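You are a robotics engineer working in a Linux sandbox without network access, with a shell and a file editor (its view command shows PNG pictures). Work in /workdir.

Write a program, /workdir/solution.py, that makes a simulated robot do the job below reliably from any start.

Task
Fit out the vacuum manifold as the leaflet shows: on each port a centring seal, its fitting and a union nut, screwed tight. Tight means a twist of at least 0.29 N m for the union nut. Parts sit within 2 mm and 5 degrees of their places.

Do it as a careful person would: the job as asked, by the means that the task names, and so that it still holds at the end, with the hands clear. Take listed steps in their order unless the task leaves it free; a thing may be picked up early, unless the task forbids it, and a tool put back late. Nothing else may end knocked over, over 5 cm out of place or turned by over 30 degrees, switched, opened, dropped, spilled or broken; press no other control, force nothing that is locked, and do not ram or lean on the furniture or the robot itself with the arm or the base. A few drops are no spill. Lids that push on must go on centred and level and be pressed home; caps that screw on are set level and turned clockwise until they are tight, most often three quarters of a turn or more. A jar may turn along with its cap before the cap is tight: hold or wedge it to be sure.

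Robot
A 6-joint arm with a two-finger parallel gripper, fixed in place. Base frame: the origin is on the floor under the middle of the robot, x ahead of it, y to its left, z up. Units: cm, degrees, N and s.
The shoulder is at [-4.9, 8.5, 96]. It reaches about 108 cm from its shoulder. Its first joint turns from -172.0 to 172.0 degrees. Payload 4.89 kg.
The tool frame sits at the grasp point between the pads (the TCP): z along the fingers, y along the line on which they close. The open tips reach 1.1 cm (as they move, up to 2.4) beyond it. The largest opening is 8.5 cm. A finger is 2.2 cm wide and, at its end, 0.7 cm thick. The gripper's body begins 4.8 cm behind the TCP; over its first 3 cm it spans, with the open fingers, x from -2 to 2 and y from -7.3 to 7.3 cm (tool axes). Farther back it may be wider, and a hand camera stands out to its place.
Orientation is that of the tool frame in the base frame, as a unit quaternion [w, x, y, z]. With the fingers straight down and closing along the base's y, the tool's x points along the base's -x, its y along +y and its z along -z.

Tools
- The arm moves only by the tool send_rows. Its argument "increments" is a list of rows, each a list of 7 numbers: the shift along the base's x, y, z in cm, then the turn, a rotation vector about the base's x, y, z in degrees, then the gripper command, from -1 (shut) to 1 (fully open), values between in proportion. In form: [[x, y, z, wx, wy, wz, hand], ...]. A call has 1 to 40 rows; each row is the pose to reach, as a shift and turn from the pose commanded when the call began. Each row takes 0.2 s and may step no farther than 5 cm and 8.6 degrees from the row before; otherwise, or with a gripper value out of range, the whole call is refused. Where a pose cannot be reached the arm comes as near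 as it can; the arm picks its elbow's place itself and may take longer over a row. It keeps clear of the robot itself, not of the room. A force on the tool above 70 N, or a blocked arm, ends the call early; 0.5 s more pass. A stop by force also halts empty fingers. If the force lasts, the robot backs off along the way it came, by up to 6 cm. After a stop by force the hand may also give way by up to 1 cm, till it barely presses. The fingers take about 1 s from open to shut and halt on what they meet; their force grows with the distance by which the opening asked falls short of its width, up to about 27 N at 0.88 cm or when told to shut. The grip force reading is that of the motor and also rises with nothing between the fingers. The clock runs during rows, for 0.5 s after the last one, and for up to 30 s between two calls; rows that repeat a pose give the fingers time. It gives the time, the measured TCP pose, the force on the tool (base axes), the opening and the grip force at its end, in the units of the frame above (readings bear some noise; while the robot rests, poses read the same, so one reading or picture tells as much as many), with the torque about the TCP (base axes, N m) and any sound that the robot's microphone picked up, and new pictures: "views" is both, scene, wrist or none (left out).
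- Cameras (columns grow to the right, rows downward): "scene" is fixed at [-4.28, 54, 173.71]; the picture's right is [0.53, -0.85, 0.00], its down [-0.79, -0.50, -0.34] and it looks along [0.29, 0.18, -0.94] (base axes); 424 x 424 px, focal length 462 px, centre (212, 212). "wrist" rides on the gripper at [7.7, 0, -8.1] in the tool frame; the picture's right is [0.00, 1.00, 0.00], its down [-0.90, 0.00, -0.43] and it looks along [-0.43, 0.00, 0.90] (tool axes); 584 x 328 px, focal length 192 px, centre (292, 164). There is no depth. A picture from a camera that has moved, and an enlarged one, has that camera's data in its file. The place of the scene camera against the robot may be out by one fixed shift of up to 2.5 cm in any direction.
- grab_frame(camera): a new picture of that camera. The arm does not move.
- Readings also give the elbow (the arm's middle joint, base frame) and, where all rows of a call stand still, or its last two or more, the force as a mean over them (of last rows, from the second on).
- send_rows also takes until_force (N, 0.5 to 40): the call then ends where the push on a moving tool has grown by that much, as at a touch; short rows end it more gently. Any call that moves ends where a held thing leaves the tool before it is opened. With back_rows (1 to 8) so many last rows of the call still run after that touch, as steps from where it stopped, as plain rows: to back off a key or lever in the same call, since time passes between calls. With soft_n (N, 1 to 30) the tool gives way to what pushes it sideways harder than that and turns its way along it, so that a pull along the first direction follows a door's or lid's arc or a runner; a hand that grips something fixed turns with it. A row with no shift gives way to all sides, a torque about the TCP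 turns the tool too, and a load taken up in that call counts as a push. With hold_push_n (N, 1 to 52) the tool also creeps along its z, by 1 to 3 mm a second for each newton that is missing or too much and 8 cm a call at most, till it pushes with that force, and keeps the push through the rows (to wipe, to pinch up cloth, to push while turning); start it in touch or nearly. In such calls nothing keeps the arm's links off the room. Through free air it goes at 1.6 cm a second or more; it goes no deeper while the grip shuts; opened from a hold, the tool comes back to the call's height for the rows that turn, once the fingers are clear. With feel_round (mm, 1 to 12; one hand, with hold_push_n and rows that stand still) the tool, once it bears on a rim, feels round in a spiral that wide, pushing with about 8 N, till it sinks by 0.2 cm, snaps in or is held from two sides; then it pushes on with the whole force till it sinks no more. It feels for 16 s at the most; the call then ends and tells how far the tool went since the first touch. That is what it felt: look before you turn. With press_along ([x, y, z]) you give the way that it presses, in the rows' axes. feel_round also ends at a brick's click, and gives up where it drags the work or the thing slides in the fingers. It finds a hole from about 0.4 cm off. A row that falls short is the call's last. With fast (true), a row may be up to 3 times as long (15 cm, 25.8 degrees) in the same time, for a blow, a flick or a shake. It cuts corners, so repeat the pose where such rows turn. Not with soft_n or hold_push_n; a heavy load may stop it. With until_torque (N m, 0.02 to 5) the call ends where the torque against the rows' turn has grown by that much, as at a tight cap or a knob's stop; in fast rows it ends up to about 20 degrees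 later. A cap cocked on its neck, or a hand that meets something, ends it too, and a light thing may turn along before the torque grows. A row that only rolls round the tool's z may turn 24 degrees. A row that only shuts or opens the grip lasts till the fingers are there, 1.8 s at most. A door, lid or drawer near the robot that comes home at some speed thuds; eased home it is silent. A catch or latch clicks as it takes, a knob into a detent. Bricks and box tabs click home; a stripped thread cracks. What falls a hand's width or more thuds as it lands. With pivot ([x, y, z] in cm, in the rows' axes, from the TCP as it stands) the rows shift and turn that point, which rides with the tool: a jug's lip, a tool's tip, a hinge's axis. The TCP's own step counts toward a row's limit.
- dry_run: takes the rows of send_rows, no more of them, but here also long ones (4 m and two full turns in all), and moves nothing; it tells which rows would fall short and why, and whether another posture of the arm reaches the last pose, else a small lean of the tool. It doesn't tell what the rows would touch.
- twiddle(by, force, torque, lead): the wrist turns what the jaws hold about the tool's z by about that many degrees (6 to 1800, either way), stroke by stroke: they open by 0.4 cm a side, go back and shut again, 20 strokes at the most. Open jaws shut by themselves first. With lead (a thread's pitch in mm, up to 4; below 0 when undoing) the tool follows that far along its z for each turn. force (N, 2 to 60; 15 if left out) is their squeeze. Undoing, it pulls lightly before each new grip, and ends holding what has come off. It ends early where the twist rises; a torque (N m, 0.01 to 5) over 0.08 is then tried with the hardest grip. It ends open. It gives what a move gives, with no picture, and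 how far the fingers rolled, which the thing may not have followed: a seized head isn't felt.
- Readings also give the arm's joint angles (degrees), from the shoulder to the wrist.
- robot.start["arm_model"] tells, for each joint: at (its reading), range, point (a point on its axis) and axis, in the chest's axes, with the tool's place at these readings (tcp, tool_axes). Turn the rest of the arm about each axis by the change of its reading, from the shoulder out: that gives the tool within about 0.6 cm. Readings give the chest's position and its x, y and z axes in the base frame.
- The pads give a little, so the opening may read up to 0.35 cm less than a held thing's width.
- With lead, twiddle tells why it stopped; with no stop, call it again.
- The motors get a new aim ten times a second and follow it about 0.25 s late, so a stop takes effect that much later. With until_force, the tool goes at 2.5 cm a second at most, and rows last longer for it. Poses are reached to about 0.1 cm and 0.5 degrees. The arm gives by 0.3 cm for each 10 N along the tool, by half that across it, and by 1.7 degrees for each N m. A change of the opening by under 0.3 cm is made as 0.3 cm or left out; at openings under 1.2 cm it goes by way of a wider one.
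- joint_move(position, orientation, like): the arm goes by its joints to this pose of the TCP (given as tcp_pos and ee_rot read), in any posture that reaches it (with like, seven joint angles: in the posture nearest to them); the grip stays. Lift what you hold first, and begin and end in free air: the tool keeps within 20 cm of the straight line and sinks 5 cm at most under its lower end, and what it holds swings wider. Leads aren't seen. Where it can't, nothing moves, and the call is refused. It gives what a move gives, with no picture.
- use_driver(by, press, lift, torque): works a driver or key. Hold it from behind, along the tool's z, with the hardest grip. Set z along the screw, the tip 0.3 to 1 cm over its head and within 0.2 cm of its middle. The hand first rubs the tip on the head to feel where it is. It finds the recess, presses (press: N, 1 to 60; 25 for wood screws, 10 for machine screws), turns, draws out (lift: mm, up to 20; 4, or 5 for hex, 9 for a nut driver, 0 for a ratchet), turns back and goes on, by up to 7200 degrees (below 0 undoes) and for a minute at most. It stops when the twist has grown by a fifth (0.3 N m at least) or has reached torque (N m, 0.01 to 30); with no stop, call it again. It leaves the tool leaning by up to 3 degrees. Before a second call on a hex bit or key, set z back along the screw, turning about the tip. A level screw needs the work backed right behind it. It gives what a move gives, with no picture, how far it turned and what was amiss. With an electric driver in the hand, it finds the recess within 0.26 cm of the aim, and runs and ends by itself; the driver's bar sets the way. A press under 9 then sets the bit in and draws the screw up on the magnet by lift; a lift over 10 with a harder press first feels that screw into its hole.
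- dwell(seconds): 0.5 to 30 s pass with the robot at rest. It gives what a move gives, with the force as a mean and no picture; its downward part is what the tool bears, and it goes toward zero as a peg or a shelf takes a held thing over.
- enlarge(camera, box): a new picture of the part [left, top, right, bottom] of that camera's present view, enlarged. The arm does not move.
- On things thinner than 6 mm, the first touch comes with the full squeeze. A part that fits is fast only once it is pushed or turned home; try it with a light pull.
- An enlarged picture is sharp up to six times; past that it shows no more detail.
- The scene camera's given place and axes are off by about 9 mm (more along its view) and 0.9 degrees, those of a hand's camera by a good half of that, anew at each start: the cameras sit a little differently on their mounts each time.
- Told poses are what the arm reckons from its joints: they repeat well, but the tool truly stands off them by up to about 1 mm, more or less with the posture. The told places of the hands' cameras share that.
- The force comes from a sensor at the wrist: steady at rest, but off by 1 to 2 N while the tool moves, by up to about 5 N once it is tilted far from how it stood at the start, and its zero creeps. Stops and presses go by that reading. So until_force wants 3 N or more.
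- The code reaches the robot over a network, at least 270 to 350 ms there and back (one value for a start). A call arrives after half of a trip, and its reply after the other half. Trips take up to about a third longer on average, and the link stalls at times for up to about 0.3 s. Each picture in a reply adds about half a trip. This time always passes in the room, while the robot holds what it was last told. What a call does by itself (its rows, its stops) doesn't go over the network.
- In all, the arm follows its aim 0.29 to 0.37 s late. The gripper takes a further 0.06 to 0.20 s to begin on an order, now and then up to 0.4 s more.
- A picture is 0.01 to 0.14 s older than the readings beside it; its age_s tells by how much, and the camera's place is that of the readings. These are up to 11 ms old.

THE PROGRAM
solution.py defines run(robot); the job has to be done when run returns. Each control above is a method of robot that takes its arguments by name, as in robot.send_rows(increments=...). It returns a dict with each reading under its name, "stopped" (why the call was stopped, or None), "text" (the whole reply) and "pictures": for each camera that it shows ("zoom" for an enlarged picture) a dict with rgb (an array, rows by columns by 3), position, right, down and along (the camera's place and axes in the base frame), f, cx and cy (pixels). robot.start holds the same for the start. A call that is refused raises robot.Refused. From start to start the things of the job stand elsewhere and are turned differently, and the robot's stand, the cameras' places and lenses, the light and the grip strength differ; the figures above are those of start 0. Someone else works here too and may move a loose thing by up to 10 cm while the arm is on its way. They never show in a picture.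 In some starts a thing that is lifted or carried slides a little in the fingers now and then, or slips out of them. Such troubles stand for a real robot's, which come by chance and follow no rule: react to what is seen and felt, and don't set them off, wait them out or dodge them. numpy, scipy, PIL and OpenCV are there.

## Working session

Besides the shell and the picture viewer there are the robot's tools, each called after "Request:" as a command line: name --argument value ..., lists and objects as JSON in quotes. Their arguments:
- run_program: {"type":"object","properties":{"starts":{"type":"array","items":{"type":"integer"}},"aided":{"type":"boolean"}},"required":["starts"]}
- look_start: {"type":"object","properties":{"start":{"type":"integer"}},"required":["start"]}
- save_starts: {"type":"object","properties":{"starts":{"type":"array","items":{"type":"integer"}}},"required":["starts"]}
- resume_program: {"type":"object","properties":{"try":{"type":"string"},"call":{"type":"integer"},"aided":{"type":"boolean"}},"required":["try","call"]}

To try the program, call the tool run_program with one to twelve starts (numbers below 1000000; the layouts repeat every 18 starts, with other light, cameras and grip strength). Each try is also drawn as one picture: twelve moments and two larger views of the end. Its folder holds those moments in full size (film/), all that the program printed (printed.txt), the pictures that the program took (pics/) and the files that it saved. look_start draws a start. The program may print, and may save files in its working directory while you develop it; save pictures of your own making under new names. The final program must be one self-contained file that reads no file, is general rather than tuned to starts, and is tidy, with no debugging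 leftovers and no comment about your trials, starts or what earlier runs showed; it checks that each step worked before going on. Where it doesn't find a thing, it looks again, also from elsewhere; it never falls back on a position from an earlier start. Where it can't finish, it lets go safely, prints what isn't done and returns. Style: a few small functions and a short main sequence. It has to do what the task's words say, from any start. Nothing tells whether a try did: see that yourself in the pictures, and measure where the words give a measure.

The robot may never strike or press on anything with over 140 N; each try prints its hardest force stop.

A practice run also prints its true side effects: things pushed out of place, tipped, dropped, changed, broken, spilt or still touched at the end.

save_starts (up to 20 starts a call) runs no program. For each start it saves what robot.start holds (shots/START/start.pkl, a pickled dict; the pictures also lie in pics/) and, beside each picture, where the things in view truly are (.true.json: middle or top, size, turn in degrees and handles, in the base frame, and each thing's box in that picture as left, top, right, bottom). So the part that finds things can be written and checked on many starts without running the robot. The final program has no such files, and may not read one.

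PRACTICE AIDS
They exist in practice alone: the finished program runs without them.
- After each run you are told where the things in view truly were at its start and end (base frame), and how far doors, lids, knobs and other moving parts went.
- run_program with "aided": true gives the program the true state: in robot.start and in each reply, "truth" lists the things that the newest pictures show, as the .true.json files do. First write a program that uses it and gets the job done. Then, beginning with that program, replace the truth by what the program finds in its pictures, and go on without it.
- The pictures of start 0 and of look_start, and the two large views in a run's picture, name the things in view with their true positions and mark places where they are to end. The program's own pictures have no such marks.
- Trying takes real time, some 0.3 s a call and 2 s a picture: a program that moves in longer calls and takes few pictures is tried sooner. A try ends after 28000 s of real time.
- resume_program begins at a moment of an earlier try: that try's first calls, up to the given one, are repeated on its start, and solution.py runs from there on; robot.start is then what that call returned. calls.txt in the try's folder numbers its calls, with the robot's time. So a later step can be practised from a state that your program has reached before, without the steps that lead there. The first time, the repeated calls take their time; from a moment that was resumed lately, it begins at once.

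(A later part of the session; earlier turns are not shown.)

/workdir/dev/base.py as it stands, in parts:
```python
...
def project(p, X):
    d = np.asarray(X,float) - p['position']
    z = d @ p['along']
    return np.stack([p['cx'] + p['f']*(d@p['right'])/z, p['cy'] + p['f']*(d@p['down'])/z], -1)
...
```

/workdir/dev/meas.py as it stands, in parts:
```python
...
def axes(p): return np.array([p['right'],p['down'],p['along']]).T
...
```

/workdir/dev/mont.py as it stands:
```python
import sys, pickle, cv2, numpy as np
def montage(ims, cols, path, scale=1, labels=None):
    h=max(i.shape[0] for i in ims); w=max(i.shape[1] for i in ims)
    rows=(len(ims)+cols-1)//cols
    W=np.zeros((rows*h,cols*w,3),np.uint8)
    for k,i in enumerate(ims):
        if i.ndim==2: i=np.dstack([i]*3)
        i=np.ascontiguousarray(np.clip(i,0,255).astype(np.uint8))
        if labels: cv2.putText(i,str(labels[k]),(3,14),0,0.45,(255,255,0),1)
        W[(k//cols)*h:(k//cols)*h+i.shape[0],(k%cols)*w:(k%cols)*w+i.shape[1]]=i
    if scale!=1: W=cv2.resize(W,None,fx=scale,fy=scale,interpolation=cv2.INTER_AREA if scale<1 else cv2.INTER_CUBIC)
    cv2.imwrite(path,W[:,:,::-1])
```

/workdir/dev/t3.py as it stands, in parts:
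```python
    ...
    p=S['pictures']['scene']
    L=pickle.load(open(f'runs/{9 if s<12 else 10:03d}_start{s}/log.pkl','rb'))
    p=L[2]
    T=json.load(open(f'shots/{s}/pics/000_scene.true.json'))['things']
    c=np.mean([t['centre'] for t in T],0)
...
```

View /workdir/pics/wall.png

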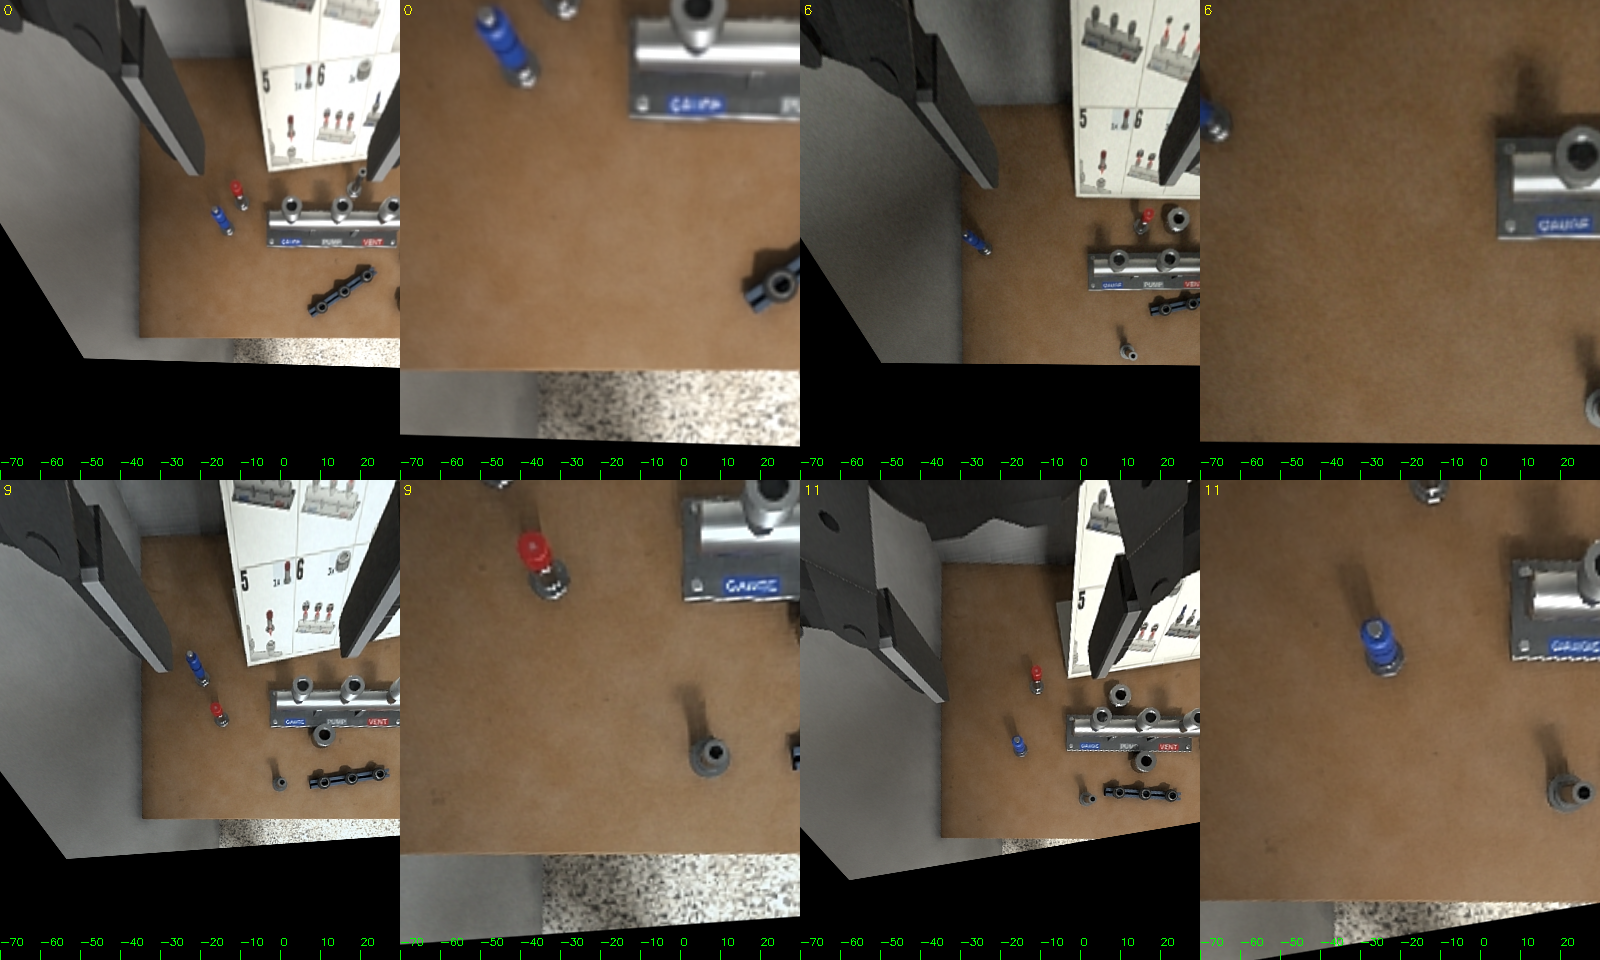

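```bash
cd /workdir && cat > dev/t4.py <<'E'
import sys,pickle,json; sys.path.insert(0,'dev')
from base import *
from mont import *
ims=[]
for s in (0,6,9,11):
    L=pickle.load(open(f'runs/{9 if s<12 else 10:03d}_start{s}/log.pkl','rb'))
    for z in (74,0):
        p=L[1]
        x,y=np.meshgrid(np.arange(10,110,0.25),np.arange(140,20,-0.25)); G=np.stack([x,y,z+0*x],-1)
        im=cv2.remap(p['rgb'],(project(p,G)-0.5).astype(np.float32),None,cv2.INTER_LINEAR)
        for k in range(0,400,40): cv2.line(im,(k,470),(k,480),(0,255,0),1); cv2.putText(im,str(10+k//4),(k,465),0,0.35,(0,255,0))
        ims.append(im)
montage(ims,4,'pics/wall.png',1,[0,0,6,6,9,9,11,11])
for s in range(18):
    T=json.load(open(f'shots/{s}/pics/000_scene.true.json'))['things']
    print(s,[t['centre'][:2] for t in T if 'nut' in t['name']])
E
python dev/t4.py
```

```text
0 [[33.0, 74.4], [35.1, 87.1], [31.9, 63.5]]
1 [[47.1, 62.2], [29.4, 45.4], [34.4, 55.5]]
2 [[48.5, 25.4], [81.6, 39.3], [57.8, 28.0]]
3 [[37.6, 56.1], [29.0, 50.3], [36.4, 64.9]]
4 [[28.7, 56.7], [36.7, 82.3], [41.9, 56.5]]
5 [[32.0, 58.9], [42.1, 78.8], [42.7, 65.4]]
6 [[41.7, 62.1], [23.4, 83.6], [41.4, 74.8]]
7 [[76.0, 35.7], [56.5, 22.5], [64.1, 27.5]]
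8 [[36.7, 61.9], [35.6, 76.2], [29.3, 52.7]]
9 [[9.6, 74.9], [33.2, 63.9], [37.4, 77.0]]
10 [[71.9, 28.2], [51.7, 54.5], [47.1, 29.0]]
11 [[16.2, 69.6], [9.8, 85.5], [34.4, 73.0]]
12 [[36.0, 46.7], [23.3, 47.2], [36.4, 56.4]]
13 [[29.8, 82.3], [-2.6, 74.1], [29.4, 67.2]]
14 [[29.3, 41.1], [47.2, 58.9], [41.1, 82.2]]
15 [[39.5, 59.3], [27.3, 80.5], [45.7, 75.3]]
16 [[49.4, 22.0], [80.1, 28.8], [62.2, 21.6]]
17 [[48.6, 30.7], [55.6, 37.4], [86.3, 51.1]]
```

View /workdir/pics/wall.png

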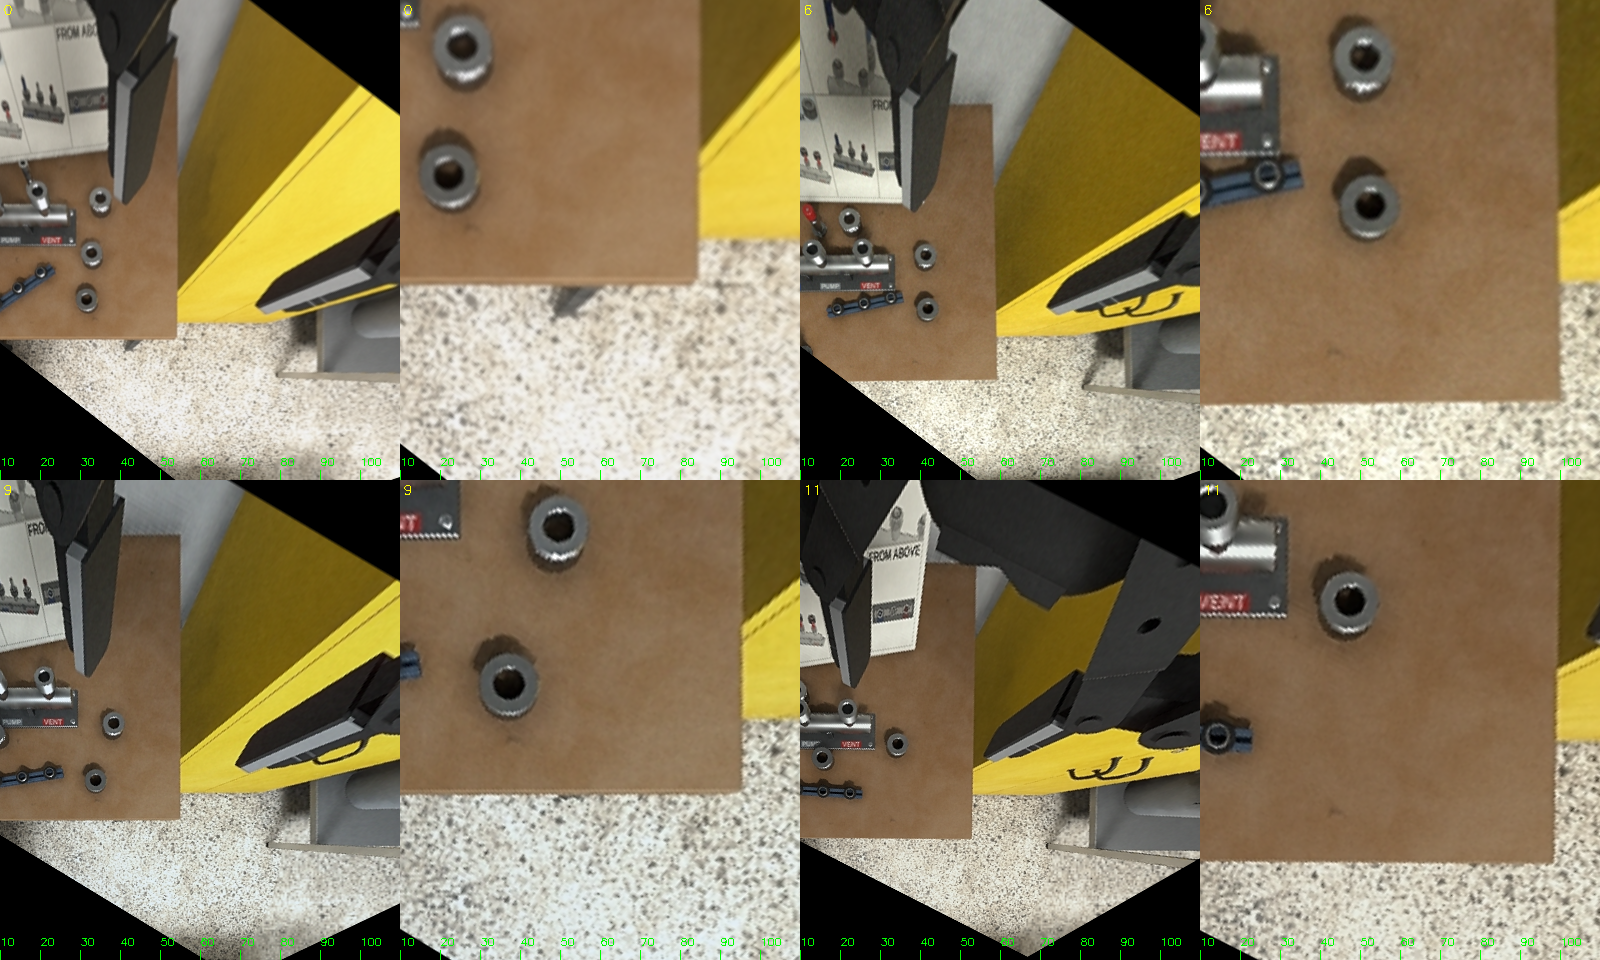

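```bash
cd /workdir && cat > src/a_head.py <<'E'
"""Fit out the vacuum manifold: three seals, three fittings, three union nuts.

All parts are round, so the hand camera finds them by their circular edges.
Lengths are in cm and angles in degrees. The hand's stance is a heading (where
its camera faces) and a tilt (how far its fingers lean that way). A grasp is
the place of the held part's foot in the tool frame.
"""
import itertools
from collections import namedtuple

import cv2
import numpy as np
from scipy.optimize import least_squares
from scipy.spatial.transform import Rotation

# body: (bottom, top, radius) cylinders; rings: (height, radius) edges;
# width: where the pads close; pinch: the TCP's height over the foot;
# seat: the foot's height over the port's face once the part is set on.
Shape = namedtuple("Shape", "name body rings width pinch seat")
FLANGE = ((0, 0.4, 1.8), (0.4, 0.8, 1.25))
FLANGE_RINGS = ((0.4, 1.75), (0.8, 1.2))
PORT = Shape("port", ((-1.8, 0, 2.0),), ((0, 1.2), (-0.15, 1.1), (0, 1.9)), 4.0, 0, 0)
SEAL = Shape("centring seal", ((0.35, 0.75, 1.6), (0, 1.1, 1.06)),
             ((1.1, 0.84), (1.0, 1.06), (0.55, 1.6)), 3.2, 2.5, -0.35)
GAUGE = Shape("blue gauge head", FLANGE + ((0.8, 2.2, 0.9), (2.2, 6.6, 1.2), (6.6, 7.4, 0.6)),
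              FLANGE_RINGS + ((2.2, 1.2), (4.4, 1.23), (4.8, 1.23), (6.35, 1.2), (7.4, 0.55)),
              2.4, 4.8, 0.4)
NOZZLE = Shape("hose nozzle", FLANGE + ((0.8, 5.4, 0.93),),
               FLANGE_RINGS + ((5.4, 0.55), (5.4, 0.95)), 1.85, 4.5, 0.4)
VALVE = Shape("red vent valve", FLANGE + ((0.8, 3.3, 1.05), (3.9, 5.6, 1.2)),
              FLANGE_RINGS + ((3.9, 1.2), (5.5, 1.18), (5.6, 0.28)), 2.2, 4.5, 0.4)
NUT = Shape("union nut", ((0, 2.5, 2.58),),
            ((2.5, 1.4), (2.42, 1.35), (2.5, 2.45), (2.38, 2.55)), 5.2, 2.95, -0.45)
FITTINGS = (GAUGE, NOZZLE, VALVE)

BENCH_GUESS = 74.0
PORT_HEIGHT, PORT_SPACING, REST_HEIGHT = 8.8, 10.0, 1.2
PITCH, THREAD_LENGTH = 0.3, 0.75
TWIST_NEEDED, TWIST_AIMED = 0.33, 0.45
FULL_OPENING = 8.52
UP, ORIGIN = np.array([0.0, 0.0, 1.0]), np.zeros(3)


class Mishap(Exception):
    """A step went wrong, but may be tried again."""


class Failure(Exception):
    """The job cannot be carried on."""


def facing(heading):
    angle = np.radians(heading)
    return np.stack([np.cos(angle), np.sin(angle), 0 * angle], -1)


def bearing(vector):
    return np.degrees(np.arctan2(vector[..., 1], vector[..., 0]))


def unit(vectors):
    return vectors / np.linalg.norm(vectors, axis=-1, keepdims=True)


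def apart(first, second):
    """The distance of two places as seen from above."""
    return np.linalg.norm((first - second)[..., :2], axis=-1)


def lattice(*axes):
    return np.array(list(itertools.product(*axes)), float)


def height_of(shape):
    return max(top for _, top, _ in shape.body)


E
cat > src/b_vision.py <<'E'
# ---------------------------------------------------------------- seeing

class View:
    """A picture with the place and axes of its camera."""

    def __init__(self, picture, position, axes):
        self.position, self.axes = position, axes.as_matrix()
        self.f, self.centre = picture["f"], np.array([picture["cx"], picture["cy"]])
        self.rgb = picture["rgb"].astype(np.float32)
        self.tone = cv2.GaussianBlur(np.sqrt(self.rgb), (0, 0), 0.7)
        self.slopes = [cv2.Sobel(self.tone, cv2.CV_32F, *d) / 8 for d in ((1, 0), (0, 1))]

    def project(self, points):
        local = (points - self.position) @ self.axes
        return self.centre + self.f * local[..., :2] / np.maximum(local[..., 2:], 0.1)

    def sample(self, image, points):
        pixels = (np.atleast_2d(self.project(points)) - 0.5).astype(np.float32)
        pixels = pixels if pixels.ndim == 3 else pixels[None]
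        return cv2.remap(image, pixels, None, cv2.INTER_LINEAR, borderMode=cv2.BORDER_REPLICATE)

    def covers(self, points):
        pixels = self.project(points)
        return ((pixels > 0) & (pixels < self.rgb.shape[1::-1])).all(-1)

    def warmth(self, points):
        """From -1 where the points look blue to 1 where they look red or brown."""
        red, _, blue = np.moveaxis(self.sample(self.rgb, points) + 4, -1, 0)
        return (red - blue) / (red + blue)


def flat_grid(centre, half, cell):
    steps = np.arange(-half, half + cell / 2, cell)
    x, y = np.meshgrid(steps, steps)
    return centre + np.stack([x, y, 0 * x], -1)


def ring_map(view, shape, grid):
    """How well an upright part matches the picture at each place of a level grid."""
    cell, total = grid[0, 1, 0] - grid[0, 0, 0], 0
    for z, radius in shape.rings:
        flat = view.sample(view.tone, grid + z * UP)
        gx, gy = (cv2.Sobel(flat, cv2.CV_32F, *d) / (8 * cell) for d in ((1, 0), (0, 1)))
        energy = ((gx * gx + gy * gy).sum(2) + 4) / (view.covers(grid + z * UP) + 1e-6)
        x, y, _ = np.moveaxis(flat_grid(0, cell * int(radius / cell + 3), cell), -1, 0)
        ring = np.exp(-0.5 * ((np.hypot(x, y) - radius) / (0.5 * cell)) ** 2)
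        ring, angle = ring / ring.sum(), 2 * np.arctan2(y, x)
        total += cv2.filter2D((gx * gx - gy * gy).sum(2) / energy, -1, ring * np.cos(angle))
        total += cv2.filter2D((2 * gx * gy).sum(2) / energy, -1, ring * np.sin(angle))
    return total / len(shape.rings)


def ring_peaks(view, shape, centre, half, count, cell=0.15):
    """The likeliest places (with scores) of an upright part within a square."""
    grid = flat_grid(centre, half + 3, cell)
    score = ring_map(view, shape, grid)
    score[np.abs(grid - centre).max(-1) > half] = -1
    peak = (score == cv2.dilate(score, np.ones((int(2 / cell),) * 2))) & (score > -1)
    best = np.argsort(-score[peak])[:count]
    return grid[peak][best], score[peak][best]


def outline(shape, frame, to_camera):
    """Points and tangents of the part's edges that the part itself does not hide."""
    out = facing(np.arange(0, 360, 7.5))
    points = np.vstack([radius * out + z * UP for z, radius in shape.rings])
    tangents = np.tile(np.cross(UP, out), (len(shape.rings), 1))
    rays = unit(frame.inv().apply(to_camera) - points)
    way = points[:, None] + np.arange(0.3, 8, 0.15)[:, None] * rays[:, None]
    hidden = np.zeros(len(points), bool)
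    for bottom, top, radius in shape.body:
        hidden |= ((way[..., 2] > bottom + 0.03) & (way[..., 2] < top - 0.03)
                   & (np.hypot(way[..., 0], way[..., 1]) < radius - 0.06)).any(1)
    return frame.apply(points[~hidden]), frame.apply(tangents[~hidden])


def edge_score(view, shape, feet, frame):
    """How well the part's edges lie on edges of the picture, for each place of its foot."""
    middle = feet.mean(0)
    points, tangents = outline(shape, frame, view.position - middle)
    along = unit(view.project(middle + points + 0.01 * tangents) - view.project(middle + points))
    gx, gy = (view.sample(slope, feet[:, None] + points) for slope in view.slopes)
    across = np.linalg.norm(gx * along[:, 1:] - gy * along[:, :1], axis=2)
    stray = np.linalg.norm(gx * along[:, :1] + gy * along[:, 1:], axis=2)
    return ((across - stray) / (across + stray + 0.6)).mean(1)


def fit(view, shape, foot, moves, frame=Rotation.identity(), step=0.06):
    """Shift the part along the given moves till it fits best; gives its foot and score."""
    offsets = lattice(*[range(-3, 4)] * len(moves)) @ moves
    for _ in range(4):
        feet = foot + step * offsets
        scores = edge_score(view, shape, feet, frame)
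        foot, step = feet[scores.argmax()], step / 2.3
    return foot, scores.max()


def spot(view, shape, guess, spread):
    """The foot and score of an upright part that stands near the guess, at its height."""
    places, _ = ring_peaks(view, shape, guess, spread, 1, 0.07)
    return fit(view, shape, places[0], np.eye(3)[:2])


def spot_ports(view, centre):
    """The three ports, from the blue label to the red one, or None."""
    places, scores = ring_peaks(view, PORT, centre, 45, 20)
    label = flat_grid(0, 0.6, 0.2).reshape(-1, 3) - (PORT_HEIGHT - 0.5) * UP
    best, ports = 0.2, None
    for trio in map(list, itertools.permutations(range(len(places)), 3)):
        first, middle, last = places[trio]
        if (scores[trio].min() > best and abs(apart(first, last) - 2 * PORT_SPACING) < 2
                and apart(first + last, 2 * middle) < 0.8):
            front = 3.4 * np.cross(unit(last - first), UP) + label
            if view.warmth(first + front).mean() < min(0, view.warmth(last + front).mean() - 0.2):
                best, ports = scores[trio].min(), places[trio]
    return ports


E
cat > dev/t1.py <<'E'
import sys,pickle,time,json; sys.path.insert(0,'dev')
exec(open('src/a_head.py').read()+open('src/b_vision.py').read())
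out={}
for s in range(18):
    L=pickle.load(open(f'runs/{9 if s<12 else 10:03d}_start{s}/log.pkl','rb'))
    res=[]
    for p in L:
        v=View(p,p['position'],Rotation.from_matrix(np.array([p['right'],p['down'],p['along']]).T)); c=np.array([*p['tcp'][:2],82.8])
        t=time.time(); P=spot_ports(v,c); t=time.time()-t
        if P is None: res.append(None); continue
        label = flat_grid(0, 0.6, 0.2).reshape(-1, 3) - (PORT_HEIGHT - 0.5) * UP; fr=3.4*np.cross(unit(P[2]-P[0]),UP)
        res.append((P[1,:2].round(1).tolist(),round(bearing(P[2]-P[0])),float(round(np.linalg.norm(P[2]-P[0]),1)),[round(float(v.warmth(P[k]+fr+label).mean()),2) for k in (0,2)]))
        if s not in out: out[s]=P
    print(s,res,round(t,1))
pickle.dump(out,open('dev/ports.pkl','wb'))
E
python dev/t1.py
```

```text
0 [([22.8, 82.7], 0, 19.8, [-0.01, 0.28]), ([12.9, 83.0], 0, 20.3, [-0.3, 0.19]), ([12.6, 82.5], 0, 20.3, [-0.28, 0.16])] 0.3
1 [([17.6, 67.1], 1, 19.5, [-0.16, 0.17]), ([18.0, 67.3], 0, 19.8, [-0.26, 0.17]), ([17.1, 67.1], 0, 19.7, [-0.18, 0.22])] 0.3
2 [([49.7, 52.0], -45, 20.6, [-0.23, 0.22]), ([49.0, 52.4], -45, 20.7, [-0.23, 0.17]), None] 0.3
3 [([13.6, 67.4], 0, 19.5, [-0.22, 0.16]), ([14.2, 67.4], 0, 19.7, [-0.3, 0.16]), ([13.3, 67.4], -1, 20.0, [-0.23, 0.19])] 0.3
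4 [([8.4, 61.9], 0, 19.9, [-0.2, 0.21]), ([8.5, 61.7], 0, 19.8, [-0.2, 0.15]), None] 0.4
5 [([12.9, 71.8], 0, 19.5, [-0.18, 0.13]), ([13.3, 71.9], 0, 19.8, [-0.26, 0.1]), ([12.2, 71.9], 1, 19.5, [-0.18, 0.17])] 0.3
6 [([17.8, 71.8], 1, 19.8, [-0.24, 0.16]), ([17.8, 71.5], 1, 20.0, [-0.32, 0.2]), ([17.9, 72.1], 1, 20.1, [-0.23, 0.18])] 0.4
7 [([56.6, 52.7], -45, 19.9, [-0.08, 0.24]), None, None] 0.4
8 [([13.5, 66.6], -1, 19.7, [-0.26, 0.19]), ([13.7, 66.5], 0, 19.7, [-0.31, 0.2]), ([13.3, 66.7], -1, 19.8, [-0.26, 0.24])] 0.3
9 [([13.3, 82.7], 0, 20.2, [-0.37, 0.19]), ([13.0, 82.7], 0, 20.3, [-0.39, 0.2]), ([13.7, 83.0], 0, 20.5, [-0.33, 0.23])] 0.3
10 [([46.1, 49.1], -45, 20.0, [-0.19, 0.18]), ([46.1, 49.1], -44, 19.9, [-0.25, 0.17]), ([46.5, 49.2], -44, 20.4, [-0.21, 0.22])] 0.4
11 [([12.5, 76.8], -1, 19.5, [-0.28, 0.24]), ([13.0, 76.9], -1, 19.8, [-0.32, 0.24]), ([11.8, 76.5], 0, 19.4, [-0.29, 0.23])] 0.3
12 [([13.7, 66.3], 0, 19.5, [-0.26, 0.16]), ([13.9, 66.0], 0, 19.5, [-0.3, 0.18]), ([13.5, 66.8], 0, 19.8, [-0.22, 0.21])] 0.3
13 [([2.2, 67.3], 0, 19.5, [-0.24, 0.17]), ([2.6, 67.3], 0, 19.9, [-0.32, 0.2]), ([1.7, 67.2], 0, 19.7, [-0.27, 0.22])] 0.3
14 [([13.1, 62.5], 0, 19.4, [-0.24, 0.24]), ([13.5, 62.3], 0, 19.8, [-0.29, 0.28]), ([12.4, 62.4], 0, 19.4, [-0.22, 0.27])] 0.3
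15 [([14.1, 71.8], 0, 20.1, [-0.24, 0.13]), ([13.9, 71.5], 0, 19.9, [-0.31, 0.13]), ([14.4, 72.4], 0, 20.7, [-0.24, 0.19])] 0.3
16 [([49.7, 45.1], -45, 20.0, [-0.23, 0.14]), ([49.5, 45.4], -45, 20.3, [-0.31, 0.16]), ([49.8, 45.1], -45, 20.3, [-0.23, 0.19])] 0.3
17 [([53.3, 55.0], -46, 19.7, [-0.28, 0.22]), ([53.3, 54.8], -45, 19.6, [-0.28, 0.24]), ([53.2, 55.3], -45, 19.8, [-0.21, 0.23])] 0.3
```

```bash
cd /workdir && python - <<'E'
s=open('src/b_vision.py').read()
i=s.index('def spot_ports')
s=s[:i]+'''def spot_ports(view, centre):
    """The three ports, from the blue label to the red one, or None."""
    places, scores = ring_peaks(view, PORT, centre, 45, 20)
    patch = flat_grid(0, 0.5, 0.25).reshape(-1, 3) - (PORT_HEIGHT - 0.5) * UP
    best, ports = 0.2, None
    for trio in map(list, itertools.permutations(range(len(places)), 3)):
        first, middle, last = places[trio]
        if (scores[trio].min() > best and abs(apart(first, last) - 2 * PORT_SPACING) < 2
                and apart(first + last, 2 * middle) < 0.8):
            along = unit(last - first)
            strip = middle + 3.4 * np.cross(along, UP) + np.outer((-10, 10, -14, 0, 14), along)
            blue, red, *plate = view.warmth(strip[:, None] + patch).mean(1)
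            if blue < np.median(plate) - 0.08 and red > max(plate) + 0.04:
                best, ports = scores[trio].min(), places[trio]
    return ports


'''
open('src/b_vision.py','w').write(s)
s=open('dev/t1.py').read()
s=s.replace("[round(float(v.warmth(P[k]+fr+label).mean()),2) for k in (0,2)]","[round(float(v.warmth(P[1]+k*unit(P[2]-P[0])+fr+label).mean()),2) for k in (-10,10,-14,0,14)]").replace("flat_grid(0, 0.6, 0.2)","flat_grid(0, 0.5, 0.25)")
open('dev/t1.py','w').write(s)
E
python dev/t1.py
```

```text
0 [([12.8, 82.7], 0, 20.1, [-0.27, 0.18, -0.0, -0.01, -0.0]), ([12.9, 83.0], 0, 20.3, [-0.28, 0.19, 0.0, -0.01, 0.01]), ([12.6, 82.5], 0, 20.3, [-0.3, 0.14, -0.01, -0.01, 0.0])] 0.4
1 [([17.6, 67.1], 1, 19.5, [-0.18, 0.17, 0.03, 0.02, 0.04]), ([18.0, 67.3], 0, 19.8, [-0.26, 0.17, 0.03, 0.02, 0.03]), ([17.1, 67.1], 0, 19.7, [-0.18, 0.22, 0.02, 0.02, 0.04])] 0.4
2 [([49.7, 52.0], -45, 20.6, [-0.23, 0.21, 0.0, 0.01, 0.02]), ([49.0, 52.4], -45, 20.7, [-0.2, 0.17, 0.01, 0.01, 0.01]), None] 0.4
3 [([13.6, 67.4], 0, 19.5, [-0.22, 0.16, 0.0, -0.0, 0.0]), ([14.2, 67.4], 0, 19.7, [-0.3, 0.17, -0.0, -0.01, 0.01]), ([13.3, 67.4], -1, 20.0, [-0.22, 0.18, -0.0, -0.01, 0.01])] 0.3
4 [([8.4, 61.9], 0, 19.9, [-0.19, 0.21, 0.02, 0.02, 0.02]), ([8.5, 61.7], 0, 19.8, [-0.2, 0.16, 0.02, 0.02, 0.02]), None] 0.4
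5 [([12.9, 71.8], 0, 19.5, [-0.19, 0.12, -0.0, -0.01, 0.0]), ([13.3, 71.9], 0, 19.8, [-0.26, 0.11, -0.01, -0.02, -0.01]), ([12.2, 71.9], 1, 19.5, [-0.16, 0.18, -0.0, -0.02, 0.0])] 0.3
6 [([17.8, 71.8], 1, 19.8, [-0.24, 0.17, 0.01, -0.01, 0.0]), ([17.8, 71.5], 1, 20.0, [-0.3, 0.21, -0.0, -0.01, 0.01]), ([17.9, 72.1], 1, 20.1, [-0.22, 0.18, -0.01, -0.01, 0.01])] 0.3
7 [([56.6, 52.7], -45, 19.9, [-0.08, 0.24, 0.06, 0.05, 0.07]), None, None] 0.4
8 [([13.5, 66.6], -1, 19.7, [-0.25, 0.21, 0.02, 0.01, 0.02]), ([13.7, 66.5], 0, 19.7, [-0.29, 0.22, 0.01, 0.01, 0.02]), ([13.3, 66.7], -1, 19.8, [-0.26, 0.24, 0.01, 0.01, 0.02])] 0.4
9 [([13.3, 82.7], 0, 20.2, [-0.35, 0.18, -0.04, -0.05, -0.04]), ([13.0, 82.7], 0, 20.3, [-0.37, 0.19, -0.04, -0.04, -0.03]), ([13.7, 83.0], 0, 20.5, [-0.3, 0.22, -0.04, -0.04, -0.02])] 0.3
10 [([46.1, 49.1], -45, 20.0, [-0.18, 0.17, 0.03, 0.01, 0.03]), ([46.1, 49.1], -44, 19.9, [-0.26, 0.17, 0.03, 0.02, 0.03]), ([46.5, 49.2], -44, 20.4, [-0.22, 0.21, 0.02, 0.02, 0.05])] 0.3
11 [([12.5, 76.8], -1, 19.5, [-0.27, 0.25, -0.01, -0.01, -0.0]), ([13.0, 76.9], -1, 19.8, [-0.34, 0.25, -0.01, -0.01, 0.0]), ([11.8, 76.5], 0, 19.4, [-0.31, 0.26, -0.01, -0.02, 0.01])] 0.3
12 [([13.7, 66.3], 0, 19.5, [-0.26, 0.18, 0.01, 0.01, 0.01]), ([13.9, 66.0], 0, 19.5, [-0.29, 0.19, 0.02, 0.01, 0.02]), ([13.5, 66.8], 0, 19.8, [-0.21, 0.2, 0.02, 0.01, 0.02])] 0.3
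13 [([2.2, 67.3], 0, 19.5, [-0.26, 0.2, 0.0, -0.0, 0.01]), ([2.6, 67.3], 0, 19.9, [-0.31, 0.21, 0.01, -0.0, 0.0]), ([1.7, 67.2], 0, 19.7, [-0.28, 0.23, 0.0, -0.01, 0.02])] 0.3
14 [([13.1, 62.5], 0, 19.4, [-0.25, 0.25, 0.05, 0.04, 0.05]), ([13.5, 62.3], 0, 19.8, [-0.27, 0.29, 0.05, 0.04, 0.06]), ([12.4, 62.4], 0, 19.4, [-0.21, 0.28, 0.04, 0.04, 0.05])] 0.4
15 [([14.1, 71.8], 0, 20.1, [-0.23, 0.13, -0.0, -0.01, -0.0]), ([13.9, 71.5], 0, 19.9, [-0.3, 0.13, -0.0, -0.01, 0.0]), ([14.4, 72.4], 0, 20.7, [-0.23, 0.19, -0.01, -0.01, 0.04])] 0.4
16 [([49.7, 45.1], -45, 20.0, [-0.23, 0.15, -0.01, -0.01, -0.01]), ([49.5, 45.4], -45, 20.3, [-0.31, 0.16, -0.0, -0.02, -0.01]), ([49.8, 45.1], -45, 20.3, [-0.23, 0.18, -0.01, -0.01, -0.0])] 0.3
17 [([53.3, 55.0], -46, 19.7, [-0.27, 0.23, 0.03, 0.02, 0.03]), ([53.3, 54.8], -45, 19.6, [-0.27, 0.25, 0.04, 0.02, 0.04]), ([53.2, 55.3], -45, 19.8, [-0.22, 0.24, 0.04, 0.02, 0.04])] 0.3
```

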